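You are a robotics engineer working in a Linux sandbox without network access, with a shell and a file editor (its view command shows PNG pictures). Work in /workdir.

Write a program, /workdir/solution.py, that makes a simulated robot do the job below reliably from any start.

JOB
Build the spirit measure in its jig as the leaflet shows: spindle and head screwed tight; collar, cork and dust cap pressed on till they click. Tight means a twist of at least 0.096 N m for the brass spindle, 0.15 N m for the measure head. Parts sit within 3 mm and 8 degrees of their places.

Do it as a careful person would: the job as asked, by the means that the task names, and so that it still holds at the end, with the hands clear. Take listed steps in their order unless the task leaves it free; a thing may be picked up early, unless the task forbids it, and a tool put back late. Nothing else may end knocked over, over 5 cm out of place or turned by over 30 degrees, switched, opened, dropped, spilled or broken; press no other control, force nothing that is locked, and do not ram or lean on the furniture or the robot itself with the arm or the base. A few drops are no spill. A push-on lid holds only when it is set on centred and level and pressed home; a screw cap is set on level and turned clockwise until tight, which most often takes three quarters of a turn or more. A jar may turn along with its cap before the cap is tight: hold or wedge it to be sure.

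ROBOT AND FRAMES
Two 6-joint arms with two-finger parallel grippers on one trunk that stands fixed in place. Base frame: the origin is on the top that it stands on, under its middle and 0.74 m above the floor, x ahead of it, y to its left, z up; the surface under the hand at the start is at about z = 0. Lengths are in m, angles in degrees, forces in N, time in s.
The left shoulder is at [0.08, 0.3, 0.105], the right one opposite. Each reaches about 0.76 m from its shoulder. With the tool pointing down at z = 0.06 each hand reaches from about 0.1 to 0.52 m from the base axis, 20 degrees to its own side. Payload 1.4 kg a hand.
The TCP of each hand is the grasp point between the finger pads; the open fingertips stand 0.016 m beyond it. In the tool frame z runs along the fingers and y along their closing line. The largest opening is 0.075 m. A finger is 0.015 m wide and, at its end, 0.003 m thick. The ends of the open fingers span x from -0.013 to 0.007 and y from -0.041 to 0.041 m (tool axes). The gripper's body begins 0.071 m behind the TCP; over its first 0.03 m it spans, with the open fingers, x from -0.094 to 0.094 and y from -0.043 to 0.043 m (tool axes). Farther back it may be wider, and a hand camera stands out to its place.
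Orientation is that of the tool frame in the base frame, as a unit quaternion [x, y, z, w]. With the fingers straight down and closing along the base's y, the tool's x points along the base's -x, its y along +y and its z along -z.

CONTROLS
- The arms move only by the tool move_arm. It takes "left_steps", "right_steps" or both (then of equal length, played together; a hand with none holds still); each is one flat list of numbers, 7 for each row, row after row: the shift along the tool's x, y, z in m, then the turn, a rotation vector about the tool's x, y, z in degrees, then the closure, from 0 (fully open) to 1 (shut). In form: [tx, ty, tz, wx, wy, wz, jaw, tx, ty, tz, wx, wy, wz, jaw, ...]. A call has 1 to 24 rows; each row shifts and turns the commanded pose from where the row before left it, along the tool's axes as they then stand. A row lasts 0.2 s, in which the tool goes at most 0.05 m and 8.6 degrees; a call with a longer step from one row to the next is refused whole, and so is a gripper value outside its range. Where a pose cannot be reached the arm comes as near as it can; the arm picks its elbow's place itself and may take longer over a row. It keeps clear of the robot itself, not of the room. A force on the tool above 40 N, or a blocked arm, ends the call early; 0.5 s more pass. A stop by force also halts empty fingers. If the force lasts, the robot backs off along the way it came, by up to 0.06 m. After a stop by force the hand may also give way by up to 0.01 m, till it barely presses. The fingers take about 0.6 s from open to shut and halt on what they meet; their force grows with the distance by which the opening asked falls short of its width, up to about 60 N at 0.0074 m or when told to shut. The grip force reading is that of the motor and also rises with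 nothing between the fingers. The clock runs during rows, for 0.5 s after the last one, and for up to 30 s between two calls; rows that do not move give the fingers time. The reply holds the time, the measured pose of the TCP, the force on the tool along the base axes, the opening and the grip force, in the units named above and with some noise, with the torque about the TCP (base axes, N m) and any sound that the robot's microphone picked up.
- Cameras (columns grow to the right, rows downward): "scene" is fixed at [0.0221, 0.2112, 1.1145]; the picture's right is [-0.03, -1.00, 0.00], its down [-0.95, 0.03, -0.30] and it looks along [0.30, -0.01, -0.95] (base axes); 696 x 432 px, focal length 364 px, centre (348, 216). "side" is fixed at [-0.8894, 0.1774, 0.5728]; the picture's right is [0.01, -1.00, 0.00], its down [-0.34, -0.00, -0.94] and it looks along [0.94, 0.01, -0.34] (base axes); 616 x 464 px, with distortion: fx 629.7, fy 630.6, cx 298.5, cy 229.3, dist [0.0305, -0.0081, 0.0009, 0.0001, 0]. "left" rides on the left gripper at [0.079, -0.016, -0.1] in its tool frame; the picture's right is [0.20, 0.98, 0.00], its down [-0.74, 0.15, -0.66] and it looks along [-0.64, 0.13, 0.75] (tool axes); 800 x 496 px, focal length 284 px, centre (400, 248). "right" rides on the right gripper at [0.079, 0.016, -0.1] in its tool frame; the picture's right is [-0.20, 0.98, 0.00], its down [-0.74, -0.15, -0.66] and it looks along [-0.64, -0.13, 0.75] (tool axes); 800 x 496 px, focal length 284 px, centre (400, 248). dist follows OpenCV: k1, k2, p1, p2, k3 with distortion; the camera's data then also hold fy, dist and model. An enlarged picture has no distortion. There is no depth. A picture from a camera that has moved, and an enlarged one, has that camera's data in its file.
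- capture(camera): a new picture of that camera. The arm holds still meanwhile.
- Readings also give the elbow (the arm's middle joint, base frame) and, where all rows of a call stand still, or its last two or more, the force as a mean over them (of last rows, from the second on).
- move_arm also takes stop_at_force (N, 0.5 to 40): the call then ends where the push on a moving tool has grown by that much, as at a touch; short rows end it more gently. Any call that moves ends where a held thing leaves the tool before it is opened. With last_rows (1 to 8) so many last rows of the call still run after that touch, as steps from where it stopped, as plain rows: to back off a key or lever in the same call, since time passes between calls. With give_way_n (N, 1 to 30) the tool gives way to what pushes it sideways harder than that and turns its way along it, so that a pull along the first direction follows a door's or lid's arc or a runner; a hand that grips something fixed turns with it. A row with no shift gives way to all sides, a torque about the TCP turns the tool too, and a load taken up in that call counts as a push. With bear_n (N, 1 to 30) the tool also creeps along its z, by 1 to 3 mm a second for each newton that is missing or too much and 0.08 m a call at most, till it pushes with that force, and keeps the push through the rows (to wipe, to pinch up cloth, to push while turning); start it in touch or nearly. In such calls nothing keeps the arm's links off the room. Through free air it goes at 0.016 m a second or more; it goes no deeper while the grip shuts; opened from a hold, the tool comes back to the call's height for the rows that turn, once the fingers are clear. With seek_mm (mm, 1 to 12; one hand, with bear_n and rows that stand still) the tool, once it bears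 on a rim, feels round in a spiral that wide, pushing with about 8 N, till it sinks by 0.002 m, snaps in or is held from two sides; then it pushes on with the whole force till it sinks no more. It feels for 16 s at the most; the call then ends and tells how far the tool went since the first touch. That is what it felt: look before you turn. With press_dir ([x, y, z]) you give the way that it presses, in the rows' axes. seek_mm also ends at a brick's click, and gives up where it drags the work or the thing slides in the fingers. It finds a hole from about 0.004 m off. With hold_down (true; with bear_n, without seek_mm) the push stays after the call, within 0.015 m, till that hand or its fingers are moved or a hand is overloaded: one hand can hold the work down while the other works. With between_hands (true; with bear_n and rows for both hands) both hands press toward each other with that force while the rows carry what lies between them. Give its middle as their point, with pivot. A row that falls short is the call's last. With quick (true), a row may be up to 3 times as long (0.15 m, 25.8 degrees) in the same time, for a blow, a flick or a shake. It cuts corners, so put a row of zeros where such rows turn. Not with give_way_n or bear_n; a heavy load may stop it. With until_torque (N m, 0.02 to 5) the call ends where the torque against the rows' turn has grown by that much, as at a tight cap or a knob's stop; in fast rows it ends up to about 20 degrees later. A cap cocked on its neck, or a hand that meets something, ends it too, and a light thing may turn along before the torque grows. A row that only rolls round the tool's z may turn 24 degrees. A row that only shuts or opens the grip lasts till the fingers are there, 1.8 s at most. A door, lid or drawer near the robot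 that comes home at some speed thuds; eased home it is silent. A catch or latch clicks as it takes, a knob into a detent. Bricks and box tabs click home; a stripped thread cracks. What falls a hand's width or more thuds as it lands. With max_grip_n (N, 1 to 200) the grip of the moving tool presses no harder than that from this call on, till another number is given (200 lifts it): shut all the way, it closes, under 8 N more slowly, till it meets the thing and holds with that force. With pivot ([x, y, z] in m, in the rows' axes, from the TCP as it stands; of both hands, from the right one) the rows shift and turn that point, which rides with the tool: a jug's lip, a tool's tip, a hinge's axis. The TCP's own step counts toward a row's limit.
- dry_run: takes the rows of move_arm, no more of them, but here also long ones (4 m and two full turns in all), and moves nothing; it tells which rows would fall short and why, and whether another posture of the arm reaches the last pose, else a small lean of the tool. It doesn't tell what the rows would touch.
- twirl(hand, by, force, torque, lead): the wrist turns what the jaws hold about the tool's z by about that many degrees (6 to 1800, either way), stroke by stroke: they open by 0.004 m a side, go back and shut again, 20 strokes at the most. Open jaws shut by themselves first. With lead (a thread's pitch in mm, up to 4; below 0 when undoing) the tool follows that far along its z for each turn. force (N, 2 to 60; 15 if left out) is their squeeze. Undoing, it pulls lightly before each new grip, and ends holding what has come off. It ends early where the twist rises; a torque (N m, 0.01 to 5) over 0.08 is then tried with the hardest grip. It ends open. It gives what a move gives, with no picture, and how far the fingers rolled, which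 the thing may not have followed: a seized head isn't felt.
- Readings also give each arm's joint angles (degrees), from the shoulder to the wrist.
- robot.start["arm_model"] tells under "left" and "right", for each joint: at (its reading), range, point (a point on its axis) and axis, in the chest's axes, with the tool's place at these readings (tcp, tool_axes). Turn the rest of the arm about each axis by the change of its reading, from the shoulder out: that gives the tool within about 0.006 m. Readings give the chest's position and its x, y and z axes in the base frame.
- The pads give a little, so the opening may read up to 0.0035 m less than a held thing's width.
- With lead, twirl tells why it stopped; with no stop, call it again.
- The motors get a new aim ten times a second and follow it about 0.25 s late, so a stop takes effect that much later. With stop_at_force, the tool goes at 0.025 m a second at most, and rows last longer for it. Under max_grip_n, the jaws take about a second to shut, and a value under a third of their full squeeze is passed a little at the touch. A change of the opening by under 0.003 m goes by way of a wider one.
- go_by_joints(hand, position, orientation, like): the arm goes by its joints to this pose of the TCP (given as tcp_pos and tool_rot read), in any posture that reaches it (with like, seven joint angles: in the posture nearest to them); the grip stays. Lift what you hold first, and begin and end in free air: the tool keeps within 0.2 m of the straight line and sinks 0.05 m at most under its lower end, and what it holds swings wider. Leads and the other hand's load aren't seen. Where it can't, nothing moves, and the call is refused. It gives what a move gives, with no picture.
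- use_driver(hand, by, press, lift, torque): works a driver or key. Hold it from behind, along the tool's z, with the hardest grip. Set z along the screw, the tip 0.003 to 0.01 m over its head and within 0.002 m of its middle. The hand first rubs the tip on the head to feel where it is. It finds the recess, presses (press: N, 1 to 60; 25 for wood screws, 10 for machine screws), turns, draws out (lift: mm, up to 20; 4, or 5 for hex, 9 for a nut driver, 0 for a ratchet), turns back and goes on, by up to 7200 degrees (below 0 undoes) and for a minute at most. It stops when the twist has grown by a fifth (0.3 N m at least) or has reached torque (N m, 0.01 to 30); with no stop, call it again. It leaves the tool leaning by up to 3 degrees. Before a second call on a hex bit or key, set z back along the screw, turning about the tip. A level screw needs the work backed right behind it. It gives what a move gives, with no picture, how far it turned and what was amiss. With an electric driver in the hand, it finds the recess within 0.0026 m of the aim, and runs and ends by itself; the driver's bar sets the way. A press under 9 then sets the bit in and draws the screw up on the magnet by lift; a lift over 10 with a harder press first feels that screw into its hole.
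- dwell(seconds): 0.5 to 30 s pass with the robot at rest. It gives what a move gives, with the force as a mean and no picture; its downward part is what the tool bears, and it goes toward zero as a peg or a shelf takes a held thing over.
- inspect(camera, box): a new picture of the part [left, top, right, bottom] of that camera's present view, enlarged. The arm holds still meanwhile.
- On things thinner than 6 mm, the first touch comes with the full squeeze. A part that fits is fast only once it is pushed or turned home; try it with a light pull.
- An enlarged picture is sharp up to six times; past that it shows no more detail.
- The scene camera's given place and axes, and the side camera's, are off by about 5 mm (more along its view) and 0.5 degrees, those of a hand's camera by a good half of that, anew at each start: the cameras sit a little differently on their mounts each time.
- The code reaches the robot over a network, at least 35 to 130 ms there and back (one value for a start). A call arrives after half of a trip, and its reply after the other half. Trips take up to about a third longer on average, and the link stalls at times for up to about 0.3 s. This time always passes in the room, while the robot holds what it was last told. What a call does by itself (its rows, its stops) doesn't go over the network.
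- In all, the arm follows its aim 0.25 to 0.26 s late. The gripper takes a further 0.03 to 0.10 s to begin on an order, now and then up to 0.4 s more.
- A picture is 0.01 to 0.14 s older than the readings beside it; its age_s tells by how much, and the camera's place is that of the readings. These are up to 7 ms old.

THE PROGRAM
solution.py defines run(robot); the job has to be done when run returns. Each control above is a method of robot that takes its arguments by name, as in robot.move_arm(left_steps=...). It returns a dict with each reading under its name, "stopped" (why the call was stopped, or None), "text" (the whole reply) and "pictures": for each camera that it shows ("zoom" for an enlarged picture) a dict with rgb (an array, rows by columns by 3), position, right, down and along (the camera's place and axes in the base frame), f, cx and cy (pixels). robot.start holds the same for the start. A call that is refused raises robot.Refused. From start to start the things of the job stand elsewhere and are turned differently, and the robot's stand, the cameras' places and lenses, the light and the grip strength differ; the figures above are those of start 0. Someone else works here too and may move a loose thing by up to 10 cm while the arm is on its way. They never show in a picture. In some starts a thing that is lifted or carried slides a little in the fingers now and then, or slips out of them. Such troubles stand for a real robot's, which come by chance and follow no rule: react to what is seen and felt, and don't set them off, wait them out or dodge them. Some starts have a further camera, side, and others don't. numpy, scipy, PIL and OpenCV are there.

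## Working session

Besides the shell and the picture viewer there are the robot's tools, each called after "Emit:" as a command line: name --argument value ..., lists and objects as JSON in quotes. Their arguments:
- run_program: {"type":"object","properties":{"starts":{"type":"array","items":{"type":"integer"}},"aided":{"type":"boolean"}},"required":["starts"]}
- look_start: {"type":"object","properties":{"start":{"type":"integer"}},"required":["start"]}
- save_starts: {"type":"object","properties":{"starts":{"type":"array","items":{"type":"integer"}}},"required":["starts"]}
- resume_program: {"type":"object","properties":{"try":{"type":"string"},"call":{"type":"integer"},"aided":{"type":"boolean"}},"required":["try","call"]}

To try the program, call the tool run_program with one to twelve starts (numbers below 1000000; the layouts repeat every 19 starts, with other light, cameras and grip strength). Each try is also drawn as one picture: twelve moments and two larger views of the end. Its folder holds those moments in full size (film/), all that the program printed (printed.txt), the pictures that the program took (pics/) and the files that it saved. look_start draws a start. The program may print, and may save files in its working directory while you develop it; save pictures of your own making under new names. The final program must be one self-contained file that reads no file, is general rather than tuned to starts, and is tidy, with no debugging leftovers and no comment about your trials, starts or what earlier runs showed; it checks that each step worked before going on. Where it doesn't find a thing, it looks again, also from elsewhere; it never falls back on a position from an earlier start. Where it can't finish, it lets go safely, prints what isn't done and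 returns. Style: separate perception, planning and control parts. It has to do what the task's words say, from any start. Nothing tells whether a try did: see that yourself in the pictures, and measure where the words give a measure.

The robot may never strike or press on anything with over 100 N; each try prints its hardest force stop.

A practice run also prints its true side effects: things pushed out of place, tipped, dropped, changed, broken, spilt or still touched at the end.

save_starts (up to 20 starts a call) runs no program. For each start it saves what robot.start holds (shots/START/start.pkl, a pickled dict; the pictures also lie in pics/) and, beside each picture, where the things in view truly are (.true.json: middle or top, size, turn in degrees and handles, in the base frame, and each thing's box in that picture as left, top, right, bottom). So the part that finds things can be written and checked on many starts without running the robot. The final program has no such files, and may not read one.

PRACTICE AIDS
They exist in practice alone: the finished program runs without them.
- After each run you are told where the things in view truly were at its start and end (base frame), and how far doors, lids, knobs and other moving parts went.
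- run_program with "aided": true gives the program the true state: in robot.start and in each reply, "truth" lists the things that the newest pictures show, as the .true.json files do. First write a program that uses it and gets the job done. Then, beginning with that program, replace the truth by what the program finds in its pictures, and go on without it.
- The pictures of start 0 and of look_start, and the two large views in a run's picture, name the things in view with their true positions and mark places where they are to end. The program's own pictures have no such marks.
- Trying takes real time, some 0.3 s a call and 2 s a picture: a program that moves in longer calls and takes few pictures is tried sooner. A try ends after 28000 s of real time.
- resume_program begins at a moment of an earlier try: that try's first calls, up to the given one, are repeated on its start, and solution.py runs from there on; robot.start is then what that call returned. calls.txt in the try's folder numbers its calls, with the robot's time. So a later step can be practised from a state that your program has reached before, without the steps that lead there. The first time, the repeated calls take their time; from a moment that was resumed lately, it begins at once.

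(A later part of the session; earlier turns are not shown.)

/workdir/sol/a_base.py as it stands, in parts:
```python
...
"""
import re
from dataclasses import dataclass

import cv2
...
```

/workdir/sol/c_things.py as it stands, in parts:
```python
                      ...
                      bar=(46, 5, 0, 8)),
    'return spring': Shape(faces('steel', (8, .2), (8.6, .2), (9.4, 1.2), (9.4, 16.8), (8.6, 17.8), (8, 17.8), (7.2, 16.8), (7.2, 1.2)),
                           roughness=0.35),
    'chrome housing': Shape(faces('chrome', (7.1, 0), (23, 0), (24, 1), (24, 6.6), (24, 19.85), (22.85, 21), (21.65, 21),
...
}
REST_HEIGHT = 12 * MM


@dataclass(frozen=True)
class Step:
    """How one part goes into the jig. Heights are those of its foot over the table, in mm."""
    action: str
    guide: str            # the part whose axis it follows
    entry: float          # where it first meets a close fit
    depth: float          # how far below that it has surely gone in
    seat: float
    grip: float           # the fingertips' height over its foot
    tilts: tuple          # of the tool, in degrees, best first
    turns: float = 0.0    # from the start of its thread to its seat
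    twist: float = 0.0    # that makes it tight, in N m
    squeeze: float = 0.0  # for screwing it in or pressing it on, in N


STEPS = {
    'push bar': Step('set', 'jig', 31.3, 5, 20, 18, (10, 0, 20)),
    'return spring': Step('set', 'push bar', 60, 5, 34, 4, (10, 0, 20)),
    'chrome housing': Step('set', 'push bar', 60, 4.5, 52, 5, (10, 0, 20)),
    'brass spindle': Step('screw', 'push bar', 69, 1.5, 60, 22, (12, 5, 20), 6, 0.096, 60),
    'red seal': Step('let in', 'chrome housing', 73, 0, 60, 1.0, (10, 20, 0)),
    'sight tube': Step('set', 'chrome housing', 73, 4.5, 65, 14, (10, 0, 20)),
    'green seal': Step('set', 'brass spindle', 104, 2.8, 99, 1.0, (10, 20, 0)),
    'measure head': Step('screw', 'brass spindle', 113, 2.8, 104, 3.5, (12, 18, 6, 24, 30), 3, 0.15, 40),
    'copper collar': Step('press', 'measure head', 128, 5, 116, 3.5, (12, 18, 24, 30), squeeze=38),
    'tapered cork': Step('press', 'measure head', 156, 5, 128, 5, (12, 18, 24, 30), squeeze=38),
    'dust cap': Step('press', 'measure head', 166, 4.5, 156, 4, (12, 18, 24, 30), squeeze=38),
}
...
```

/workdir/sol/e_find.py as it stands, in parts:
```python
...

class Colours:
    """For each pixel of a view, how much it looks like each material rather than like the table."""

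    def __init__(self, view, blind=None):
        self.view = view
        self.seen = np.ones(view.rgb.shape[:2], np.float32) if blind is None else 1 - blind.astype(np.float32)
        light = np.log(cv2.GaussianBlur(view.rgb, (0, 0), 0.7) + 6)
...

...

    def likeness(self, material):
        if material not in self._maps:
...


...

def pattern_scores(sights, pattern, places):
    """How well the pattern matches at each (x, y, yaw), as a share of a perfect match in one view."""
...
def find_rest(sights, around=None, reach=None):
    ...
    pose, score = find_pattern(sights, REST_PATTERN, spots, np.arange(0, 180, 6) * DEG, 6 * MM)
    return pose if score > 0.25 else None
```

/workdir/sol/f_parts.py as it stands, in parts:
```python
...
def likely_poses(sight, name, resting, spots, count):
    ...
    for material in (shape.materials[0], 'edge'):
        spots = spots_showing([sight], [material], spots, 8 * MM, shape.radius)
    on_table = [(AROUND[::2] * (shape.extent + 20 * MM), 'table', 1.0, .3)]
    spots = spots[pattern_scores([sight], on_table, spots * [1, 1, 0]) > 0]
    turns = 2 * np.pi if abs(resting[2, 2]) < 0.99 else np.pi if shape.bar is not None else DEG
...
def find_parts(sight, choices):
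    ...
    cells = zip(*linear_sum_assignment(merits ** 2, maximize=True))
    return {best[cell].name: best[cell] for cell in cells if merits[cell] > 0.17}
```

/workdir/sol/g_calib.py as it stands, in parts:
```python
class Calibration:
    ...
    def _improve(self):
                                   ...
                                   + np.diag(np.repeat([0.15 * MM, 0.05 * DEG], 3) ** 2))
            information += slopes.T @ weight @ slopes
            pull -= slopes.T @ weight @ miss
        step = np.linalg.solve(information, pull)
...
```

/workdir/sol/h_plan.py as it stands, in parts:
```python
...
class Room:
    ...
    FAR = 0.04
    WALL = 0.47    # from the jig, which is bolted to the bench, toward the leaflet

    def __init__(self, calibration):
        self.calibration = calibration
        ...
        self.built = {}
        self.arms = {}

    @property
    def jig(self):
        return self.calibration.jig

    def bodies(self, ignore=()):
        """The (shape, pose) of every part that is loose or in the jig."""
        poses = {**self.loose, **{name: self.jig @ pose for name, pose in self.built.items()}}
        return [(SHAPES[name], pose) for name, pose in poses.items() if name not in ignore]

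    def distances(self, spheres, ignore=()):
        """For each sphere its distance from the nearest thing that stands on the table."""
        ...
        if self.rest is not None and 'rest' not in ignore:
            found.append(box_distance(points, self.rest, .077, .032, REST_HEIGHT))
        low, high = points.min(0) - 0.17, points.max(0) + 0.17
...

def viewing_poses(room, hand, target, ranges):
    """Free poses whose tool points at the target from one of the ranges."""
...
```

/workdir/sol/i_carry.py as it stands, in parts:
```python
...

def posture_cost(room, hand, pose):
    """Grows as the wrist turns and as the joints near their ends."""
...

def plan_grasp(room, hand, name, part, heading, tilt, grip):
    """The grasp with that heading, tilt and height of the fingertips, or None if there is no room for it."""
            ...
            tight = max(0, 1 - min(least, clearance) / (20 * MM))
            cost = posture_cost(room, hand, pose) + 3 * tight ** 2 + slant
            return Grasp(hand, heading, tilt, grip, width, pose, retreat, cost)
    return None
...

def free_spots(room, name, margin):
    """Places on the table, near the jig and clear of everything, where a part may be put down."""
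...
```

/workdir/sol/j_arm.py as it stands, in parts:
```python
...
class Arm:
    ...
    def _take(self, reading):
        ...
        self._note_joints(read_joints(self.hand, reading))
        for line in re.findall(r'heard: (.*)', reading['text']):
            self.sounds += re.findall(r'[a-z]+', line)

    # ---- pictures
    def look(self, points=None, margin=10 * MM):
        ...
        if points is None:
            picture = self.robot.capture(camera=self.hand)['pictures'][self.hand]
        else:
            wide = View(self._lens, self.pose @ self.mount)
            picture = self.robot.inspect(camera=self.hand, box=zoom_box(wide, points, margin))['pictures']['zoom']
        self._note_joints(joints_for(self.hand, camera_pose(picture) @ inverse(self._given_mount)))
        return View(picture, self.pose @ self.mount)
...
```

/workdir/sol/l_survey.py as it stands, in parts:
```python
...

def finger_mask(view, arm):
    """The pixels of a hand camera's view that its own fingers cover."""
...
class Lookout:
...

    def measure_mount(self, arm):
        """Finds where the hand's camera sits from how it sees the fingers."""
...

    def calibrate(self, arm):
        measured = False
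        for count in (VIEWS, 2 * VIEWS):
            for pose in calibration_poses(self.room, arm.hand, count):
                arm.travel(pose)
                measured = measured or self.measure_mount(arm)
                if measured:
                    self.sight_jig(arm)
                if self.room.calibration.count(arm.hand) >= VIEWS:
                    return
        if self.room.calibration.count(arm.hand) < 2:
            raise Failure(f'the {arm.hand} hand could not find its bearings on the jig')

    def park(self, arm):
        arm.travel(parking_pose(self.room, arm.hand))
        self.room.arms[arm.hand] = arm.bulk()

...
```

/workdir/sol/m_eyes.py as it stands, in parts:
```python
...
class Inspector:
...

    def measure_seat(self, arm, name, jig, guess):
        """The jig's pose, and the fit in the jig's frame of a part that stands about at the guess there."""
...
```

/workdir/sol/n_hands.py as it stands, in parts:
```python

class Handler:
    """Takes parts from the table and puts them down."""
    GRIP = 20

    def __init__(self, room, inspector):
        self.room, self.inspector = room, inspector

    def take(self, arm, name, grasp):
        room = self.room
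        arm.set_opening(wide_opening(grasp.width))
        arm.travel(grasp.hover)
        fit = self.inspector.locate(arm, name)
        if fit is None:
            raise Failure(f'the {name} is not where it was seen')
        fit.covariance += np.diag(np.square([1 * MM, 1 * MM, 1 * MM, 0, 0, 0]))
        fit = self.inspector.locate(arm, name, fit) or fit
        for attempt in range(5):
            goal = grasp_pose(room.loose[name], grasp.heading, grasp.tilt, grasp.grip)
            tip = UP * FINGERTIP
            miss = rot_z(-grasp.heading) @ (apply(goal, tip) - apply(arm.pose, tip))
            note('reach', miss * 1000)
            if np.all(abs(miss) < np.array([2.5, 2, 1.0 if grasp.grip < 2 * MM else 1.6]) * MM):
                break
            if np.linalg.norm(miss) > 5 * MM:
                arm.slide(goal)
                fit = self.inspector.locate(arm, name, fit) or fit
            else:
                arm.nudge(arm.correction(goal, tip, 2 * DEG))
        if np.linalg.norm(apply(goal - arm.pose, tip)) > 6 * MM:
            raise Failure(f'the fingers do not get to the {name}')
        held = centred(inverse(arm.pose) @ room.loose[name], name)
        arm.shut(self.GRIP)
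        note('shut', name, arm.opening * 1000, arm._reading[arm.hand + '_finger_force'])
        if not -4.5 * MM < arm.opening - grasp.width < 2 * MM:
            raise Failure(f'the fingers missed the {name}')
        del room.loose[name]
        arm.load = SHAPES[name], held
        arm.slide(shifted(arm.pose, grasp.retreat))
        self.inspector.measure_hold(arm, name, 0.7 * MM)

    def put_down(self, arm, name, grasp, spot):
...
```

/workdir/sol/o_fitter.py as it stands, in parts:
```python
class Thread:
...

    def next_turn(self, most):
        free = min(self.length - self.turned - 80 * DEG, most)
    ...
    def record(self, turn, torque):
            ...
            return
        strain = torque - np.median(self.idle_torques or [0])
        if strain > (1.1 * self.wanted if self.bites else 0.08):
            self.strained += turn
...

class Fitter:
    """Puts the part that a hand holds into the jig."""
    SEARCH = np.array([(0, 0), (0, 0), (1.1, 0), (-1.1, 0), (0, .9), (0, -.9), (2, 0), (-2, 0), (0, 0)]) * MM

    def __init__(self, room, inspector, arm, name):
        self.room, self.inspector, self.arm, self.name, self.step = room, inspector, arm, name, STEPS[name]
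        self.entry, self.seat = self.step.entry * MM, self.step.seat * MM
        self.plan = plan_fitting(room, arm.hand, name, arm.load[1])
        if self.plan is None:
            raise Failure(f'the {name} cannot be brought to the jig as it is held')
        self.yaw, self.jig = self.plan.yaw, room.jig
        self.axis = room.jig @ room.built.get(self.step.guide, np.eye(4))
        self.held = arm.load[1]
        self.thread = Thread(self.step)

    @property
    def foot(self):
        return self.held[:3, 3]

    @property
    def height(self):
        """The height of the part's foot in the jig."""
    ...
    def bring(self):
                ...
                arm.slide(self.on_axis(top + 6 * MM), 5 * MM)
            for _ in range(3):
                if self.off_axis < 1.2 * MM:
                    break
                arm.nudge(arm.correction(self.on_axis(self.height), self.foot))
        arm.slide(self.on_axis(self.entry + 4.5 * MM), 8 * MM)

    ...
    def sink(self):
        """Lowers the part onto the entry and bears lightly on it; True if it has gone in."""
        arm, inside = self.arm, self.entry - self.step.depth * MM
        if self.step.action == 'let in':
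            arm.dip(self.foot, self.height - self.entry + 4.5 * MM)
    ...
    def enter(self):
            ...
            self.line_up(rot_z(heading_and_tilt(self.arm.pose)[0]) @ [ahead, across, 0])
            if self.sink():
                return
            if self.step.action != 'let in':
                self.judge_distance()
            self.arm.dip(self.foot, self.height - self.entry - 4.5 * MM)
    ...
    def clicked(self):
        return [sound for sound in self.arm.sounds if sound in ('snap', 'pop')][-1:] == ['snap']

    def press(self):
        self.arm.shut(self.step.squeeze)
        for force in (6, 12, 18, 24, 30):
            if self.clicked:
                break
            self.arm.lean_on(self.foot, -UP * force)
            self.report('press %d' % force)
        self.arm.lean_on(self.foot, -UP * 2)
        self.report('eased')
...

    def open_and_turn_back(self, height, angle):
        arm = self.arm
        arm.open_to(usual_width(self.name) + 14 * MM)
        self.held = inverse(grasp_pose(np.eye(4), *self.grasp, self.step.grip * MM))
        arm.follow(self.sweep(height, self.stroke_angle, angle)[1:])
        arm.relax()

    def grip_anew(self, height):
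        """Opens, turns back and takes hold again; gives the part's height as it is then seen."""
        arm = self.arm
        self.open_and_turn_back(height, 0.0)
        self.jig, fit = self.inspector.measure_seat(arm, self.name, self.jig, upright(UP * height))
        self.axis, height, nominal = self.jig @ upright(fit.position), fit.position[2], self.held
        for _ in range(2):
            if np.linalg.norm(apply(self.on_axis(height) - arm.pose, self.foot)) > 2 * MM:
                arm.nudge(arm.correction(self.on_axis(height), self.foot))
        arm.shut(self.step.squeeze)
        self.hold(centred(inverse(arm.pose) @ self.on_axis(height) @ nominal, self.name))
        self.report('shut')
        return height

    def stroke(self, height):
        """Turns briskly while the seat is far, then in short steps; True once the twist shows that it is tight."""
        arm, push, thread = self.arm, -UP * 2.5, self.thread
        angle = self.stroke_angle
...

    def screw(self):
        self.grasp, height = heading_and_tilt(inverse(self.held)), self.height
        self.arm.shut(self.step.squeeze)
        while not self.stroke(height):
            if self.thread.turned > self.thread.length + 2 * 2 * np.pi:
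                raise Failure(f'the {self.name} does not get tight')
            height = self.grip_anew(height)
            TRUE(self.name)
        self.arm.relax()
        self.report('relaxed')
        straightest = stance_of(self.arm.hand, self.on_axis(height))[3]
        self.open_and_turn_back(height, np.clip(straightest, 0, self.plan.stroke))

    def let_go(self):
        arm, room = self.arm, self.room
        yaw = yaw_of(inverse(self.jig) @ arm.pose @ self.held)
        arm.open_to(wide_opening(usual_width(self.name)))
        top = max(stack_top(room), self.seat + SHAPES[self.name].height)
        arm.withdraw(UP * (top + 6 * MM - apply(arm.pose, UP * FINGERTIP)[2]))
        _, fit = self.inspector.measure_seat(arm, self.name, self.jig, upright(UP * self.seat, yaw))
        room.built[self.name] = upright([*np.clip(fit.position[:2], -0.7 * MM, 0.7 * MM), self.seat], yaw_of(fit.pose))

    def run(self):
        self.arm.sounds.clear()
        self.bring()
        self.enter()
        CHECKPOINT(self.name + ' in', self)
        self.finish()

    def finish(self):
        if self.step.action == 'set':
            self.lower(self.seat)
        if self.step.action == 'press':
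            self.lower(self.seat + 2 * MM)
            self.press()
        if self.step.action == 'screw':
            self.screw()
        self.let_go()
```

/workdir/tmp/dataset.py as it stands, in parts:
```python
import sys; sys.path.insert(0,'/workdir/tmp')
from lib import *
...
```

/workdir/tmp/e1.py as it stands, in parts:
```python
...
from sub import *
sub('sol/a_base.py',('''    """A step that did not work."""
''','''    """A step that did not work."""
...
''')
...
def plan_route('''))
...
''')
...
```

```bash
cd /workdir && cat > tmp/edit.py <<'E'
import sys; sys.path.insert(0,'/workdir/tmp')
from sub import *
sub('sol/c_things.py',[
("Step('set', 'chrome housing', 73, 4.5, 65, 14,","Step('set', 'chrome housing', 73, 4.5, 64.6, 14,"),
("Step('set', 'brass spindle', 104, 2.8, 99, 1.0,","Step('set', 'brass spindle', 104, 2.8, 98.6, 1.0,"),
("113, 2.8, 104, 3.5,","113, 2.8, 104.7, 3.5,"),
("128, 5, 116, 3.5,","128.7, 5, 117.5, 3.5,"),
("156, 5, 128, 5,","156.7, 5, 129.5, 5,"),
("166, 4.5, 156, 4,","166.7, 4.5, 157.5, 4,"),
("    'return spring': Shape(faces('steel', (8, .2), (8.6, .2), (9.4, 1.2), (9.4, 16.8), (8.6, 17.8), (8, 17.8), (7.2, 16.8), (7.2, 1.2)),\n                           roughness=0.35),",
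 "    'return spring': Shape(faces('steel', (8, .2), (8.6, .2), (9.4, 1.2), (9.4, 16.8), (8.6, 17.8), (8, 17.8),\n                                 (7.2, 16.8), (7.2, 1.2)), roughness=0.35),"),
("REST_HEIGHT = 12 * MM\n","SEALS = ('red seal', 'green seal')\nREST_HALF, REST_HEIGHT = np.array([77, 32]) * MM, 12 * MM\n"),
])
# one sight at a time
between('sol/e_find.py','def pattern_scores',None,'''def pattern_scores(sight, pattern, places):
    """How well the pattern matches at each (x, y, yaw), as a share of a perfect match."""
    cos, sin = np.cos(places[:, 2:]), np.sin(places[:, 2:])
    scores, perfect = np.zeros(len(places)), 0.0
    for points, material, weight, level in pattern:
        x, y, z = points.T
        perfect += len(points) * max(weight, 0) * (1 - level)
        gain = (sight.likeness(material) - level) * sight.seen * weight
        for k in range(0, len(places), 8000):
            part = slice(k, k + 8000)
            world = np.stack(np.broadcast_arrays(places[part, :1] + cos[part] * x - sin[part] * y,
                                                 places[part, 1:2] + sin[part] * x + cos[part] * y, z), -1)
            scores[part] += sample(gain, sight.view.pixels(world)).sum(1)
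    return scores / perfect


def find_pattern(sight, pattern, spots, yaws, step):
    """The best level pose of a pattern near any of the spots, and its score."""
    if not len(spots):
        return None, 0.0
    places = np.c_[np.repeat(spots[:, :2], len(yaws), 0), np.tile(yaws, len(spots))]
    best = places[np.argmax(pattern_scores(sight, pattern, places))]
    around = np.stack(np.meshgrid(*[np.arange(-2, 3)] * 3), -1).reshape(-1, 3) * [step, step, yaws[1] - yaws[0]]
    for size in (0.5, 0.25, 0.25, 0.12, 0.06):
        places = best + around * size
        scores = pattern_scores(sight, pattern, places)
        best = places[np.argmax(scores)]
    return upright([best[0], best[1], 0], best[2]), scores.max()


def disc(step, around, reach):
    """A grid over a disc of the table."""
    grid = level_grid(reach, reach, 0, step)
    return grid[np.linalg.norm(grid, axis=1) <= reach] + [around[0], around[1], 0]


def spots_showing(sight, material, spots, height, radius):
    """Those spots that have the material within the radius."""
    view, like = sight.view, sight.likeness(material) * sight.seen
    distance = cv2.distanceTransform((like < 0.6).astype(np.uint8), cv2.DIST_L2, 3)
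    points = spots + UP * height
    pixels = view.pixels(points)
    keep = view.shows(pixels) & (view.depths(points) > 0.03)
    column, row = pixels[keep].astype(int).T
    keep[keep] = distance[row, column] <= radius * view.focal / view.depths(points[keep])
    return spots[keep]


def find_jig(sight):
    spots = spots_showing(sight, 'blue', level_grid(0.46, 0.78, 0, 8 * MM) + [0.4, 0, 0], 10 * MM, 8 * MM)
    pose, score = find_pattern(sight, JIG_PATTERN, spots, np.arange(0, 180, 10) * DEG, 8 * MM)
    return pose if score > 0.45 else None


def find_leaflet(sight, jig):
    """The leaflet, which stands off one of the jig's long sides and faces it."""
    found = []
    for away in (jig[:3, 1], -jig[:3, 1]):
        spots = disc(15 * MM, jig[:3, 3] + 0.3 * away, 0.18)
        yaws = np.arctan2(-away[0], away[1]) + np.arange(-25, 26, 5) * DEG
        found.append(find_pattern(sight, LEAFLET_PATTERN, spots, yaws, 15 * MM))
    pose, score = max(found, key=lambda option: option[1])
    return pose if score > 0.3 else None


def find_rest(sight, spots):
    spots = spots_showing(sight, 'wood', spots, 10 * MM, 14 * MM)
    pose, score = find_pattern(sight, REST_PATTERN, spots, np.arange(0, 180, 6) * DEG, 6 * MM)
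    return pose if score > 0.15 else None


'''+open('sol/e_find.py').read().split('def fit_jig')[1].join(['def fit_jig','']))
sub('sol/e_find.py',[("class Colours:","class Sight:"),
('''    """For each pixel of a view, how much it looks like each material rather than like the table."""''',
 '''    """A view with, for each pixel that is not blind, how much it looks like each material."""'''),
("def __init__(self, view, blind=None):\n        self.view = view\n        self.seen = np.ones(view.rgb.shape[:2], np.float32) if blind is None else 1 - blind.astype(np.float32)",
 "def __init__(self, view, blind):\n        self.view, self.seen = view, 1 - blind.astype(np.float32)"),
("    def likeness(self, material):",'''    def shows(self, point):
        return self.view.depths(point) > 0.03 and sample(self.seen, self.view.pixels(point)[None, None]).item() > 0.5

    def likeness(self, material):'''),
])
sub('sol/f_parts.py',[("spots_showing([sight], [material], spots","spots_showing(sight, material, spots"),("pattern_scores([sight],","pattern_scores(sight,"),
("if merits[cell] > 0.17}","if merits[cell] > 0.15}")])
sub('sol/g_calib.py',[
("        for _ in range(3):\n            self._improve()\n\n    def _improve(self):\n","        for tolerance in (np.inf, 100, 30, 30):\n            self._improve(tolerance)\n\n    def _improve(self, tolerance):\n        \"\"\"One step toward the likeliest values. Sightings that miss by more than the tolerance count less.\"\"\"\n"),
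("            information += slopes.T @ weight @ slopes\n","            weight /= 1 + miss @ weight @ miss / tolerance\n            information += slopes.T @ weight @ slopes\n"),
])
sub('sol/h_plan.py',[
("    WALL = 0.47    # from the jig, which is bolted to the bench, toward the leaflet\n","    WALL = 0.47    # from the jig, which is bolted to the bench, toward the leaflet\n    RANGE = 0.6    # from the jig to the farthest place of a loose thing\n"),
("        self.arms = {}\n","        self.arms = {}\n        self.mishaps = []\n"),
("    def bodies(self, ignore=()):",'''    def shift(self, shift):
        """Corrects the places of all that was seen beside the jig."""
        self.leaflet = shifted(self.leaflet, shift)
        self.rest = None if self.rest is None else shifted(self.rest, shift)
        self.loose = {name: shifted(pose, shift) for name, pose in self.loose.items()}

    def open_spots(self, step):
        """A grid of the places on the table where loose things can be."""
        spots = disc(step, self.jig[:3, 3], self.RANGE)
        return spots[self.distances(np.c_[spots + UP * 5 * MM, np.zeros(len(spots))], ('rest', *self.loose)) > 0]

    def bodies(self, ignore=()):'''),
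("box_distance(points, self.rest, .077, .032, REST_HEIGHT)","box_distance(points, self.rest, *REST_HALF, REST_HEIGHT)"),
("def viewing_poses(",'''def lookout_poses(room, hand):
    """Free poses from which a hand's camera sees the table round its arm."""
    spheres = hand_spheres(hand, FULL_OPENING)
    poses = [pose_of(hand, [distance, bearing * DEG, .13, 0, tilt * DEG])
             for distance, tilt, way in ((.2, -10, 1), (.42, 10, -1)) for bearing in np.arange(-100, 101, 40) * way]
    return [pose for pose in poses if room.clearance(hand, pose, spheres) > 0.025
            and np.linalg.norm((pose - room.jig)[:2, 3]) < room.RANGE]


def viewing_poses('''),
])
between('sol/i_carry.py','@dataclass\nclass Grasp','def posture_cost','''@dataclass
class Grasp:
    """A way to take a part from the table or to put it there; retreat leads from it into free air."""
    hand: str
    part: np.ndarray
    heading: float
    tilt: float
    grip: float
    width: float
    retreat: np.ndarray
    cost: float

    @property
    def pose(self):
        return grasp_pose(self.part, self.heading, self.tilt, self.grip)

    @property
    def hover(self):
        return shifted(self.pose, self.retreat)


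''')
sub('sol/i_carry.py',[
("            cost = posture_cost(room, hand, pose) + 3 * tight ** 2 + slant\n            return Grasp(hand, heading, tilt, grip, width, pose, retreat, cost)",
 "            cost = posture_cost(room, hand, pose) + mishap_cost(room, pose) + 3 * tight ** 2 + slant\n            return Grasp(hand, part, heading, tilt, grip, width, retreat, cost)"),
("def plan_grasp(",'''def mishap_cost(room, pose):
    """Grows near the poses in which a grasp has failed."""
    apart = [untwist(inverse(failed) @ pose) / np.repeat([25 * MM, 25 * DEG], 3) for failed in room.mishaps]
    return sum(1.5 * np.exp(-difference @ difference) for difference in apart)


def plan_grasp('''),
])
between('sol/i_carry.py','def free_spots',None,'''def put_downs(room, name, hand, tilt, grip, dislike):
    """Ways to put a part down near the jig and clear of everything, at the least disliked spots first."""
    spots = disc(0.03, room.jig[:3, 3], 0.3)
    spots = spots[spots[:, 0] > 0.1]
    spots = spots[np.argsort(dislike(spots))]
    margins = room.distances(np.c_[spots + UP * 5 * MM, np.full(len(spots), SHAPES[name].extent)], (name,))
    for margin in (45 * MM, 25 * MM):
        for spot in spots[margins > margin][:25]:
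            yield from grasps(room, hand, name, upright(spot), tilt, grip)[:1]


def reach_to(hand, spots):
    return np.linalg.norm((spots - arm_base(hand))[..., :2], axis=-1)


def plan_put_down(room, name, hand, held):
    """A way to put the held part down."""
    tool = inverse(held)
    grip = np.clip(apply(tool, UP * FINGERTIP)[2], 1 * MM, 0.75 * SHAPES[name].height)
    for put in put_downs(room, name, hand, heading_and_tilt(tool)[1], grip, lambda spots: abs(reach_to(hand, spots) - 0.3)):
        return put
    raise Failure(f'there is no place to put the {name} down')


def plan_relay(room, name, hands):
    """A grasp of a loose part and one for putting it down where it can be taken into the jig."""
    part, takes = room.loose[name], []
    for hand in hands:
        for tilt in np.array([10, 0, 20, 30, 40, 46, 52, 58, 63, 67]) * DEG:
            for grip in np.arange(STEPS[name].grip * MM, max(0.75 * SHAPES[name].height, 4 * MM), 4 * MM):
                takes += grasps(room, hand, name, part, tilt, grip)[:1]
                if tilt < 45 * DEG:
                    break
    builder = min(hands, key=lambda hand: reach_to(hand, room.jig[:3, 3]))
    for take in sorted(takes, key=lambda take: take.cost + 2 * take.tilt ** 2 + 20 * take.grip):
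        def dislike(spots):
            return (abs(reach_to(take.hand, spots) - 0.3 - 0.25 * take.tilt) + 2 * abs(reach_to(builder, spots) - 0.3)
                    + 0.3 * np.linalg.norm(spots - part[:3, 3], axis=1))
        for put in put_downs(room, name, take.hand, take.tilt, take.grip, dislike):
            if plan_direct(room, name, put.part @ upright(np.zeros(3), yaw_of(part) + put.heading - take.heading), hands):
                return take, put
    raise Failure(f'no hand can bring the {name} to the jig')


def plan_transfer(room, name, hands):
    """A grasp of a loose part, and one for putting it down on the way if it cannot go straight into the jig."""
    take = plan_direct(room, name, room.loose[name], hands)
    return (take, None) if take else plan_relay(room, name, hands)


def plan_retake(room, name, hands):
    """The hand that can best work on a part in the jig, and how it would hold it."""
    for hand in sorted(hands, key=lambda hand: reach_to(hand, room.jig[:3, 3])):
        for tilt in np.array(STEPS[name].tilts) * DEG:
            for turn in (0,) if SHAPES[name].bar is None else (0, 45, 90, 135):
                held = inverse(grasp_pose(np.eye(4), turn * DEG, tilt, STEPS[name].grip * MM))
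                if plan_fitting(room, hand, name, held):
                    return hand, held
    raise Failure(f'no hand can reach the {name} in the jig')
''')
sub('sol/j_arm.py',[
("        for line in re.findall(r'heard: (.*)', reading['text']):\n            self.sounds += re.findall(r'[a-z]+', line)\n",
 "        self._listen(reading)\n\n    def _listen(self, reply):\n        for line in re.findall(r'heard: (.*)', reply['text']):\n            self.sounds += re.findall(r'[a-z]+', line)\n"),
("""            picture = self.robot.capture(camera=self.hand)['pictures'][self.hand]
        else:
            wide = View(self._lens, self.pose @ self.mount)
            picture = self.robot.inspect(camera=self.hand, box=zoom_box(wide, points, margin))['pictures']['zoom']
""","""            reply = self.robot.capture(camera=self.hand)
        else:
            wide = View(self._lens, self.pose @ self.mount)
            reply = self.robot.inspect(camera=self.hand, box=zoom_box(wide, points, margin))
        self._listen(reply)
        picture = reply['pictures'][self.hand if points is None else 'zoom']
"""),
])
between('sol/l_survey.py','def finger_mask','    def measure_mount','''def covered(view, bodies):
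    """The pixels of a view that are covered by convex bodies, each given by its corners."""
    mask = np.zeros(view.rgb.shape[:2], np.uint8)
    for corners in bodies:
        ahead = corners[view.depths(corners) > 0.01]
        if len(ahead):
            cv2.fillConvexPoly(mask, cv2.convexHull(view.pixels(ahead).astype(np.int32)), 1)
    return cv2.dilate(mask, np.ones((5, 5), np.uint8))


def finger_pieces(arm):
    """A hand's fingers as convex bodies."""
    pieces = []
    for side in (-1, 1):
        sections = [[(Fingers.EDGE - x, side * (arm.opening / 2 + y), Fingers.TIP - back)
                     for x in (0, width) for y in (0, thickness)]
                    for back, width, thickness in zip(Fingers.BACK, Fingers.WIDTH, Fingers.THICKNESS)]
        pieces += [apply(arm.pose, lower + upper) for lower, upper in zip(sections, sections[1:])]
    return pieces


def fixture_pieces(room):
    """The leaflet and all that is in the jig, with a margin, as convex bodies."""
    pieces = [apply(room.leaflet, leaflet_face(np.linspace(-.22, .22, 9), np.linspace(0, 1.02, 6)))]
    if room.built:
        pieces.append(apply(room.jig, [(x, y, z) for x in (-.05, .05) for y in (-.015, .015) for z in (0, .035)]))
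        pieces.append(apply(room.jig, np.vstack([AROUND * 0.03 + UP * z for z in (0.02, stack_top(room) + 5 * MM)])))
    return pieces


class Lookout:
    """Takes the pictures from which the room and the arms' errors are learned."""
    JIG_CORNERS = level_border(.065, .04, .005, .065)
    VIEWS = 8
    HAND_RANGE = 0.45

    def __init__(self, robot, room, arms):
        self.robot, self.room, self.arms = robot, room, arms
        self.scene_error = np.zeros(3)

    def hand_sight(self, arm):
        view = arm.look()
        others = [other.bulk() for other in self.arms.values() if other is not arm]
        return Sight(view, covered(view, finger_pieces(arm)) | blind_spots(view, others))

    def scene_sight(self, zoom=1):
        """The scene camera's view, pieced together from enlarged tiles over the work area."""
        picture = self.robot.capture(camera='scene')['pictures']['scene']
        view = View(picture, shifted(camera_pose(picture), self.scene_error))
        if zoom > 1:
            mosaic = cv2.resize(view.rgb, None, fx=zoom, fy=zoom, interpolation=cv2.INTER_LINEAR)
            wanted = view.pixels(self.room.open_spots(0.04))
            for tile in np.unique(wanted[view.shows(wanted)] * zoom // view.size, axis=0):
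                box = [int(v) for v in np.r_[tile * view.size, (tile + 1) * view.size] // zoom]
                picture = self.robot.inspect(camera='scene', box=box)['pictures']['zoom']
                scale = view.focal * zoom / picture['f']
                x, y = view.centre * zoom - np.array([picture['cx'], picture['cy']]) * scale + (scale - 1) / 2
                cv2.warpAffine(np.asarray(picture['rgb'], np.float32), np.array([[scale, 0, x], [0, scale, y]]),
                               mosaic.shape[1::-1], mosaic, cv2.INTER_LINEAR, cv2.BORDER_TRANSPARENT)
            cx, cy = view.centre * zoom
            view = View(dict(rgb=mosaic, f=view.focal * zoom, cx=cx, cy=cy), view.pose)
        return Sight(view, blind_spots(view, [arm.bulk() * [1, 1, 1, 0.8] for arm in self.arms.values()]))

    def note_fixtures(self, sight):
        """Notes the jig and the leaflet as far as they show; True once both are known."""
        room, jig = self.room, find_jig(sight)
        if jig is not None and (room.jig is None or np.linalg.norm((jig - room.jig)[:3, 3]) < 0.08):
            room.calibration.set_rough_jig(jig)
        leaflet = None if room.jig is None else find_leaflet(sight, room.jig)
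        room.leaflet = room.leaflet if leaflet is None else leaflet
        return room.leaflet is not None

    def find_fixtures(self):
        """If the arms hide the jig or the leaflet, they are drawn straight in, and the hands look as well."""
        if self.note_fixtures(self.scene_sight()):
            return
        for inward in (0, 45, -20):
            for arm in self.arms.values():
                bearing = stance_of(arm.hand, arm.pose)[1]
                turn = np.clip(-SIDES[arm.hand] * inward * DEG - bearing, -90 * DEG, 90 * DEG)
                arm.travel(pose_of(arm.hand, [0.2, bearing, 0.13, turn, 0]))
                self.room.arms[arm.hand] = arm.bulk()
            if self.note_fixtures(self.scene_sight()):
                return
            if any(self.note_fixtures(self.hand_sight(arm)) for arm in self.arms.values()):
                return
        raise Failure('the jig and its leaflet are not in sight')

    def loose_parts(self, sight, reach):
        """The parts that are not yet built in and that show within reach of the view's camera."""
        room, eye = self.room, sight.view.eye
        sight.seen *= 1 - covered(sight.view, fixture_pieces(room))
        coarse, spots = (grid[np.linalg.norm(grid - eye, axis=1) < reach] for grid in map(room.open_spots, (6 * MM, 3 * MM)))
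        rest = find_rest(sight, coarse) if room.rest is None or reach > self.HAND_RANGE else None
        room.rest = room.rest if rest is None else rest
        on_rest = np.zeros(len(spots), bool) if room.rest is None else box_distance(spots, room.rest, *REST_HALF, 1) < 0
        wanted = [name for name in STEPS if name not in room.built]
        choices = [(name, np.eye(4), spots[~on_rest]) for name in wanted]
        choices += [(name, frame(None, UP * REST_HEIGHT), spots[on_rest]) for name in wanted if name in SEALS]
        found = find_parts(sight, choices)
        SEEN(sight, found, room)
        return found

    def survey(self, sight):
        """Notes the loose parts that a sight of the scene camera shows."""
        self.room.loose.update({name: found.pose for name, found in self.loose_parts(sight, np.inf).items()})

    def look_around(self, arm):
        """Notes the loose parts near a hand. Someone may have moved them a little way."""
        sight, loose = self.hand_sight(arm), self.room.loose
        for name, found in self.loose_parts(sight, self.HAND_RANGE).items():
            old = loose.get(name, found.pose)[:3, 3]
            moved = np.linalg.norm(found.pose[:3, 3] - old)
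            if found.merit > 0.38 and (moved < 0.025 or (moved < 0.13 and sight.shows(old))):
                loose[name] = found.pose

    def sweep(self, arm, names):
        """Looks from one pose after another till the parts are found."""
        for pose in lookout_poses(self.room, arm.hand):
            if all(name in self.room.loose for name in names):
                return
            with suppress(Failure):
                arm.travel(pose)
            self.look_around(arm)

''')
between('sol/l_survey.py','    def calibrate(',None,'''    def calibrate(self, arm):
        """Learns an arm's errors from views of the jig; False if it has seen too little."""
        room, measured, jig = self.room, False, self.room.jig
        for count in (self.VIEWS, 2 * self.VIEWS):
            for pose in calibration_poses(room, arm.hand, count):
                if room.calibration.count(arm.hand) < self.VIEWS:
                    with suppress(Failure):
                        arm.travel(pose)
                        measured = measured or self.measure_mount(arm)
                        if measured:
                            self.sight_jig(arm)
        room.shift((room.jig - jig)[:3, 3])
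        self.scene_error += (room.jig - jig)[:3, 3]
        v = room.calibration.values[arm.hand]; note(arm.hand, room.calibration.count(arm.hand), v[:18] / DEG, v[18:21] * 1000, v[21:] / DEG, room.jig[:2, 3] * 1000, self.scene_error * 1000)
        return room.calibration.count(arm.hand) >= 2
''')
sub('sol/a_base.py',"import re\n","import re\nfrom contextlib import suppress\n")
between('sol/m_eyes.py','    def measure_seat',None,'''    def measure_seat(self, arm, name, jig, heights, yaw=0.0):
        """The jig's pose, and the fit in its frame of a part that stands on its axis at about one of the heights."""
        shape, guesses = SHAPES[name], [upright(UP * height, yaw) for height in heights]
        view = arm.look(np.vstack([self.stack_corners(), *(part_corners(name, jig @ guess) for guess in guesses)]), 8 * MM)
        jig = self.fit_stack(view, jig, [arm.fingers, (shape, jig @ guesses[0])])
        spread = np.array([.4 * MM, .4 * MM, 3 * MM, 1 * DEG, 1 * DEG, 1 * DEG])
        fits = [best_fit(view, shape, jig @ guess, spread, [arm.fingers, (self.stack(), jig)], 8 * MM) for guess in guesses]
        fit = max(fits, key=lambda fit: fit.support)
        note('seat', name, fit.support, (inverse(jig) @ fit.pose)[:3, 3] * 1000, (inverse(jig) @ fit.pose)[:2, 2] / DEG, view=view, bodies=[(self.stack(), jig), (shape, fit.pose)], others=[arm.fingers])
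        fit.pose = inverse(jig) @ fit.pose
        return jig, fit
''')
open('sol/n_hands.py','w').write('''

class Handler:
    """Takes parts from the table and puts them down."""
    GRIP = 20

    def __init__(self, room, inspector):
        self.room, self.inspector = room, inspector

    def take(self, arm, name, grasp):
        """Takes the part over which the hand hovers, and lifts it."""
        try:
            self.reach(arm, name, grasp)
            self.grip(arm, name, grasp)
        except Failure:
            self.room.mishaps.append(grasp.pose)
            self.room.loose.pop(name)
            raise
        del self.room.loose[name]
        arm.slide(shifted(arm.pose, grasp.retreat))
        if not any(self.inspector.measure_hold(arm, name, doubt * MM) for doubt in (0.7, 2.5)):
            note('UNSEEN in hand')

    def reach(self, arm, name, grasp):
        tip, fit = UP * FINGERTIP, self.inspector.locate(arm, name)
        if fit is None:
            raise Failure(f'the {name} is not where it was seen')
        fit.covariance += np.diag(np.square([1 * MM, 1 * MM, 1 * MM, 0, 0, 0]))
        fit = self.inspector.locate(arm, name, fit) or fit
        grasp.part = fit.pose
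        if np.linalg.norm(apply(grasp.hover - arm.pose, tip)[:2]) > 5 * MM:
            arm.slide(grasp.hover)
        for _ in range(5):
            miss = rot_z(-grasp.heading) @ apply(grasp.pose - arm.pose, tip)
            note('reach', miss * 1000)
            if np.all(abs(miss) < np.array([2.5, 2, 1.0 if grasp.grip < 2 * MM else 1.6]) * MM):
                return
            if np.linalg.norm(miss) > 5 * MM:
                arm.slide(grasp.pose)
                fit = self.inspector.locate(arm, name, fit) or fit
                grasp.part = fit.pose
            else:
                arm.nudge(arm.correction(grasp.pose, tip, 2 * DEG))
        if np.linalg.norm(apply(grasp.pose - arm.pose, tip)) > 6 * MM:
            raise Failure(f'the fingers do not get to the {name}')

    def grip(self, arm, name, grasp):
        held = centred(inverse(arm.pose) @ grasp.part, name)
        arm.shut(self.GRIP)
        note('shut', name, arm.opening * 1000, arm._reading[arm.hand + '_finger_force'])
        if not -4.5 * MM < arm.opening - grasp.width < 2 * MM:
            raise Failure(f'the fingers missed the {name}')
        arm.load = SHAPES[name], held

    def put_down(self, arm, name, grasp):
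        def goal():
            tool = inverse(arm.load[1])
            return upright(grasp.part[:3, 3], grasp.heading - heading_and_tilt(tool)[0]) @ tool

        arm.travel(shifted(goal(), grasp.retreat))
        self.inspector.check_hold(arm, name, arm.look(part_corners(name, arm.pose @ arm.load[1])))
        arm.slide(shifted(goal(), UP * 5 * MM))
        foot = arm.load[1][:3, 3]
        for _ in range(5):
            before = apply(arm.pose, foot)[2]
            arm.dip(foot, 4 * MM)
            note('lower', before * 1000, apply(arm.pose, foot)[2] * 1000)
            if before - apply(arm.pose, foot)[2] < 1.5 * MM:
                break
        part = arm.pose @ arm.load[1]
        self.room.loose[name] = upright(part[:3, 3] * [1, 1, 0], yaw_of(part))
        arm.open_to(wide_opening(grasp.width))
        arm.withdraw(grasp.retreat)
''')
sub('sol/o_fitter.py',[
("        strain = torque - np.median(self.idle_torques or [0])\n","        strain = torque - np.clip(np.median(self.idle_torques or [0]), -0.12, 0.03)\n"),
("    def next_turn(self, most):",'''    @property
    def overturned(self):
        return self.turned > self.length + 2 * 2 * np.pi

    def take_up(self, over_seat):
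        """Goes on with a screw that is seen so far over its seat."""
        self.turned = min(self.turned, self.length - 2 * np.pi * (over_seat - 1.5 * MM) / PITCH)
        self.turned, self.tight = np.clip(self.turned, 0, self.length), False

    def next_turn(self, most):'''),
])
between('sol/o_fitter.py','class Fitter','    @property\n    def foot','''class Fitter:
    """Puts one part into the jig and makes it fast there."""
    SEARCH = np.array([(0, 0), (0, 0), (1.1, 0), (-1.1, 0), (0, .9), (0, -.9), (2, 0), (-2, 0), (0, 0)]) * MM

    def __init__(self, room, inspector, name):
        self.room, self.inspector, self.name, self.step = room, inspector, name, STEPS[name]
        self.entry, self.seat = self.step.entry * MM, self.step.seat * MM
        self.inside = self.entry - self.step.depth * MM
        self.thread, self.sounds, self.entered = Thread(self.step), [], False
        self.arm = self.held = self.plan = self.yaw = self.jig = self.axis = None

    def begin(self, arm, held):
        """Plans the work of a hand that holds the part so."""
        self.plan = plan_fitting(self.room, arm.hand, self.name, held)
        if self.plan is None:
            raise Failure(f'the {self.name} cannot be brought to the jig as it is held')
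        self.arm, self.held, self.yaw, self.jig = arm, held, self.plan.yaw, self.room.jig
        self.axis = self.jig @ self.room.built.get(self.step.guide, np.eye(4))
        arm.sounds = self.sounds

''')
sub('sol/o_fitter.py',[
("        arm, inside = self.arm, self.entry - self.step.depth * MM\n","        arm, inside = self.arm, self.inside\n"),
("            if self.sink():\n                return\n","            if self.sink():\n                self.thread, self.entered = Thread(self.step), True\n                return\n"),
("[sound for sound in self.arm.sounds if","[sound for sound in self.sounds if"),
("""        for force in (6, 12, 18, 24, 30):
            if self.clicked:
                break
            self.arm.lean_on(self.foot, -UP * force)
            self.report('press %d' % force)
""","""        for force in (6, 12, 18, 24, 30):
            self.arm.lean_on(self.foot, -UP * force)
            self.report('press %d' % force)
            if self.clicked and force > 6:
                break
"""),
])
between('sol/o_fitter.py','    def open_and_turn_back','    def stroke(','''    def open_and_turn_back(self, height, angle):
        arm = self.arm
        arm.open_to(usual_width(self.name) + 14 * MM)
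        self.held = self.usual_hold
        arm.follow(self.sweep(height, self.stroke_angle, angle)[1:])
        arm.relax()

    def take_hold(self, height):
        """Shuts the fingers, which stand round the part, on it; gives its height as it is then seen."""
        arm, yaw = self.arm, self.yaw - yaw_of(self.jig)
        self.jig, fit = self.inspector.measure_seat(arm, self.name, self.jig, [height], yaw)
        if fit.support > 0.25:
            self.axis, height = self.jig @ upright(fit.position), fit.position[2]
        for _ in range(2):
            if np.linalg.norm(apply(self.on_axis(height) - arm.pose, self.foot)) > 2 * MM:
                arm.nudge(arm.correction(self.on_axis(height), self.foot))
        arm.shut(self.step.squeeze or Handler.GRIP)
        if not -4.5 * MM < arm.opening - usual_width(self.name) < 2 * MM:
            raise Failure(f'the fingers missed the {self.name} in the jig')
        self.hold(centred(inverse(arm.pose) @ self.on_axis(height) @ self.held, self.name))
        self.report('shut')
        return height

''')
between('sol/o_fitter.py','    def screw(',None,'''    def screw(self):
        self.usual_hold = inverse(grasp_pose(np.eye(4), *heading_and_tilt(inverse(self.held)), self.step.grip * MM))
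        height = self.height
        self.arm.shut(self.step.squeeze)
        while not self.stroke(height) and not self.thread.overturned:
            self.open_and_turn_back(height, 0.0)
            height = self.take_hold(height)
            TRUE(self.name)
        self.arm.relax()
        self.report('relaxed')
        straightest = stance_of(self.arm.hand, self.on_axis(height))[3]
        self.open_and_turn_back(height, np.clip(straightest, 0, self.plan.stroke))

    def over_stack(self, height):
        """The height of the part's foot, were it held with the fingertips just over all that is in the jig."""
        top = max(stack_top(self.room), height + SHAPES[self.name].height)
        return top + 6 * MM - apply(inverse(self.held), UP * FINGERTIP)[2]

    def let_go(self):
        rise = self.over_stack(max(self.seat, min(self.height, self.entry))) - self.height
        self.arm.open_to(wide_opening(usual_width(self.name)))
        self.arm.withdraw(UP * rise)

    @property
    def fastened(self):
        return {'screw': self.thread.tight or self.thread.overturned, 'press': self.clicked}.get(self.step.action, True)

    def examine(self):
        """Looks for the part in the jig and notes it as built if it is fast in its place; gives its height."""
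        room, yaw = self.room, self.yaw - yaw_of(self.jig)
        for heights in ([self.seat], np.arange(self.seat, max(self.entry, stack_top(room)) + 6 * MM, 6 * MM)):
            self.jig, fit = self.inspector.measure_seat(self.arm, self.name, self.jig, heights, yaw)
            if fit.support > 0.42:
                break
        self.entered = fit.support > (0.25 if self.entered else 0.5)
        if not self.entered:
            raise Failure(f'the {self.name} is not in the jig')
        if abs(fit.position[2] - self.seat) < 2.7 * MM and lean_of(fit.pose) < 6 * DEG and self.fastened:
            room.built[self.name] = upright([*np.clip(fit.position[:2], -0.7 * MM, 0.7 * MM), self.seat], yaw_of(fit.pose))
        return fit.position[2]

    def finish(self):
        if self.step.action == 'set':
            self.lower(self.seat)
        if self.step.action == 'press':
            self.lower(self.seat + 1 * MM)
            self.press()
        if self.step.action == 'screw':
            self.screw()
        self.let_go()
        self.examine()

    def fit(self, arm):
        """Puts in the part that the hand holds."""
        self.begin(arm, arm.load[1])
        self.bring()
        self.enter()
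        self.finish()

    def refit(self, arm, held):
        """Looks for the part in the jig and, if it is there but not in its place, takes it again and goes on."""
        self.begin(arm, held)
        arm.set_opening(wide_opening(usual_width(self.name)))
        arm.travel(self.on_axis(self.over_stack(max(self.entry, stack_top(self.room)))))
        height = self.examine()
        if self.name in self.room.built:
            return
        arm.slide(self.on_axis(height))
        height = self.take_hold(height)
        self.thread.take_up(height - self.seat)
        if height > self.entry - 1 * MM and not self.thread.turned:
            self.entered = False
            arm.dip(self.foot, min(height - self.entry - 4.5 * MM, 0))
            self.enter()
        self.finish()
''')
sub('sol/o_fitter.py',"self.arm = self.held = self.plan","self.arm = self.held = self.usual_hold = self.plan")
open('sol/p_builder.py','w').write('''

class Builder:
    """Leads through the job: fetches and fits each part in the leaflet's order, and makes good what goes wrong."""
    ATTEMPTS = 8

    def __init__(self, robot):
        self.room = Room(Calibration())
        self.arms = {hand: Arm(robot, hand, self.room) for hand in SIDES}
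        self.lookout = Lookout(robot, self.room, self.arms)
        self.inspector = Inspector(self.room)
        self.handler = Handler(self.room, self.inspector)
        self.hands = []    # those that know where they are
        self.arm = None    # the one that is not parked

    def park(self):
        if self.arm is not None:
            self.arm.travel(parking_pose(self.room, self.arm.hand))
            self.room.arms[self.arm.hand], self.arm = self.arm.bulk(), None

    def use(self, hand):
        if self.arm is not self.arms[hand]:
            self.park()
            self.arm = self.arms[hand]
        return self.arm

    def prepare(self):
        """Finds the things on the table and the arms' errors."""
        room, lookout = self.room, self.lookout
        lookout.find_fixtures()
        for hand in SIDES:
            self.use(hand)
        self.park()
        sight = lookout.scene_sight(3)
        lookout.note_fixtures(sight)
        lookout.survey(sight)
        for hand in sorted(SIDES, key=lambda hand: -reach_to(hand, room.jig[:3, 3])):
            if lookout.calibrate(self.use(hand)):
                self.hands.insert(0, hand)
        if not self.hands:
            raise Failure('neither hand can make out the jig')
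        self.sweep(STEPS)

    def sweep(self, names):
        for hand in self.hands:
            if any(name not in self.room.loose for name in names):
                self.lookout.sweep(self.use(hand), names)

    def refit(self, fitter):
        hand, held = plan_retake(self.room, fitter.name, self.hands)
        fitter.refit(self.use(hand), held)

    def search(self, fitter):
        """Looks for a lost part near the hand, from above, in the jig and all over the table."""
        name, room = fitter.name, self.room
        if self.arm is not None:
            self.lookout.look_around(self.arm)
        if name not in room.loose:
            self.park()
            self.lookout.survey(self.lookout.scene_sight(3))
        if name not in room.loose:
            with suppress(Failure):
                self.refit(fitter)
        if not fitter.entered:
            self.sweep([name])

    def fetch(self, name):
        """Takes a loose part, by way of a nearer place if need be, till a hand holds it for the jig."""
        room = self.room
        for _ in range(6):
            take, put = plan_transfer(room, name, self.hands)
            note('grasp', take.hand, take.tilt / DEG, take.heading / DEG, 'relay' if put else '')
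            arm = self.use(take.hand)
            arm.set_opening(wide_opening(take.width))
            arm.travel(take.hover)
            self.lookout.look_around(arm)
            if np.linalg.norm((room.loose[name] - take.part)[:3, 3]) > 25 * MM:
                continue
            take = plan_grasp(room, take.hand, name, room.loose[name], take.heading, take.tilt, take.grip)
            if take is not None:
                self.handler.take(arm, name, take)
                if put is None:
                    return
                self.handler.put_down(arm, name, put)
        raise Failure(f'the {name} cannot be taken')

    def set_aside(self, name):
        self.handler.put_down(self.arm, name, plan_put_down(self.room, name, self.arm.hand, self.arm.load[1]))

    def advance(self, fitter):
        """Goes on with a part from wherever it is."""
        name, holding = fitter.name, self.arm is not None and self.arm.load is not None
        if fitter.entered:
            self.refit(fitter)
        elif holding and fitter.failures % 2 == 0:
            self.set_aside(name)
        elif holding:
            fitter.fit(self.arm)
        elif name in self.room.loose:
            self.fetch(name)
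            fitter.fit(self.arm)
        else:
            self.search(fitter)

    def get_clear(self, fitter):
        """After a failure the hand rises clear of things. It leaves behind a part that has gone into the jig."""
        arm = self.arm
        if arm.load is None or fitter.entered:
            arm.open_to(min(arm.opening + 14 * MM, FULL_OPENING))
        near_jig = np.linalg.norm((arm.pose - self.room.jig)[:2, 3]) < 0.06
        spheres = moved_spheres(arm.pose, arm.spheres())
        rise = max(stack_top(self.room), fitter.entry) * near_jig + (0.02 if near_jig else 0.065) - spheres[:, 2].min()
        if rise > 0:
            arm.withdraw(UP * rise)

    def build(self, name):
        fitter = Fitter(self.room, self.inspector, name)
        for _ in range(self.ATTEMPTS):
            try:
                self.advance(fitter)
            except Failure as failure:
                note('FAILURE', name, failure); TROUBLE(name, failure)
                print(f'{name}: {failure}; trying again')
                fitter.failures += 1
                if self.arm is not None:
                    with suppress(Failure):
                        self.get_clear(fitter)
            if name in self.room.built:
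                return
        raise Failure(f'the {name} could not be fitted')

    def leave(self):
        """Puts down what is still held and takes the hand away."""
        if self.arm is not None and self.arm.load is not None:
            with suppress(Failure):
                self.set_aside(next(name for name in STEPS if name not in self.room.built))
        for _ in range(3):
            with suppress(Failure):
                self.park()

    def run(self):
        try:
            self.prepare()
            for name in STEPS:
                note('=====', name); CHECKPOINT(name)
                self.build(name)
                TRUE(name, True)
        except Failure as failure:
            print(f'Stopping: {failure}.')
        self.leave()
        undone = [name for name in STEPS if name not in self.room.built]
        print('Not fitted: ' + ', '.join(undone) + '.' if undone else 'The spirit measure is built.')
''')
sub('sol/o_fitter.py',"self.thread, self.sounds, self.entered = Thread(self.step), [], False","self.thread, self.sounds, self.entered, self.failures = Thread(self.step), [], False, 0")
E
python tmp/edit.py && tail -30 sol/e_find.py | head -12 && grep -n "work_area\|Colours\|finger_mask\|free_spots" sol/*.py
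```

```text
Traceback (most recent call last):
  File "/workdir/tmp/edit.py", line 86, in <module>
    '''+open('sol/e_find.py').read().split('def fit_jig')[1].join(['def fit_jig','']))
        ~~~~~~~~~~~~~~~~~~~~~~~~~~~~~~~~~~~~~~~~~~~~~~~~~^^^
IndexError: list index out of range
```

```bash
cd /workdir && python - <<'E'
s=open('tmp/edit.py').read()
s=s.replace("""    return pose if score > 0.15 else None


'''+open('sol/e_find.py').read().split('def fit_jig')[1].join(['def fit_jig','']))""","""    return pose if score > 0.25 else None
''')""")
a=s.index("sub('sol/c_things.py'"); b=s.index("# one sight at a time")
open('tmp/edit.py','w').write(s[:a]+s[b:])
E
python tmp/edit.py && grep -n "work_area\|Colours\|finger_mask\|free_spots\|SEALS\|REST_HALF" sol/*.py; grep -n "score > " sol/e_find.py
```

```text
sol/c_things.py:33:SEALS = ('red seal', 'green seal')
sol/c_things.py:34:REST_HALF, REST_HEIGHT = np.array([77, 32]) * MM, 12 * MM
sol/e_find.py:2:# Colours as log(red / green), log(blue / green) and log brightness, all less the table's: for each
sol/h_plan.py:130:            found.append(box_distance(points, self.rest, *REST_HALF, REST_HEIGHT))
sol/l_survey.py:108:        on_rest = np.zeros(len(spots), bool) if room.rest is None else box_distance(spots, room.rest, *REST_HALF, 1) < 0
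sol/l_survey.py:111:        choices += [(name, frame(None, UP * REST_HEIGHT), spots[on_rest]) for name in wanted if name in SEALS]
144:    return pose if score > 0.45 else None
155:    return pose if score > 0.3 else None
161:    return pose if score > 0.25 else None
```

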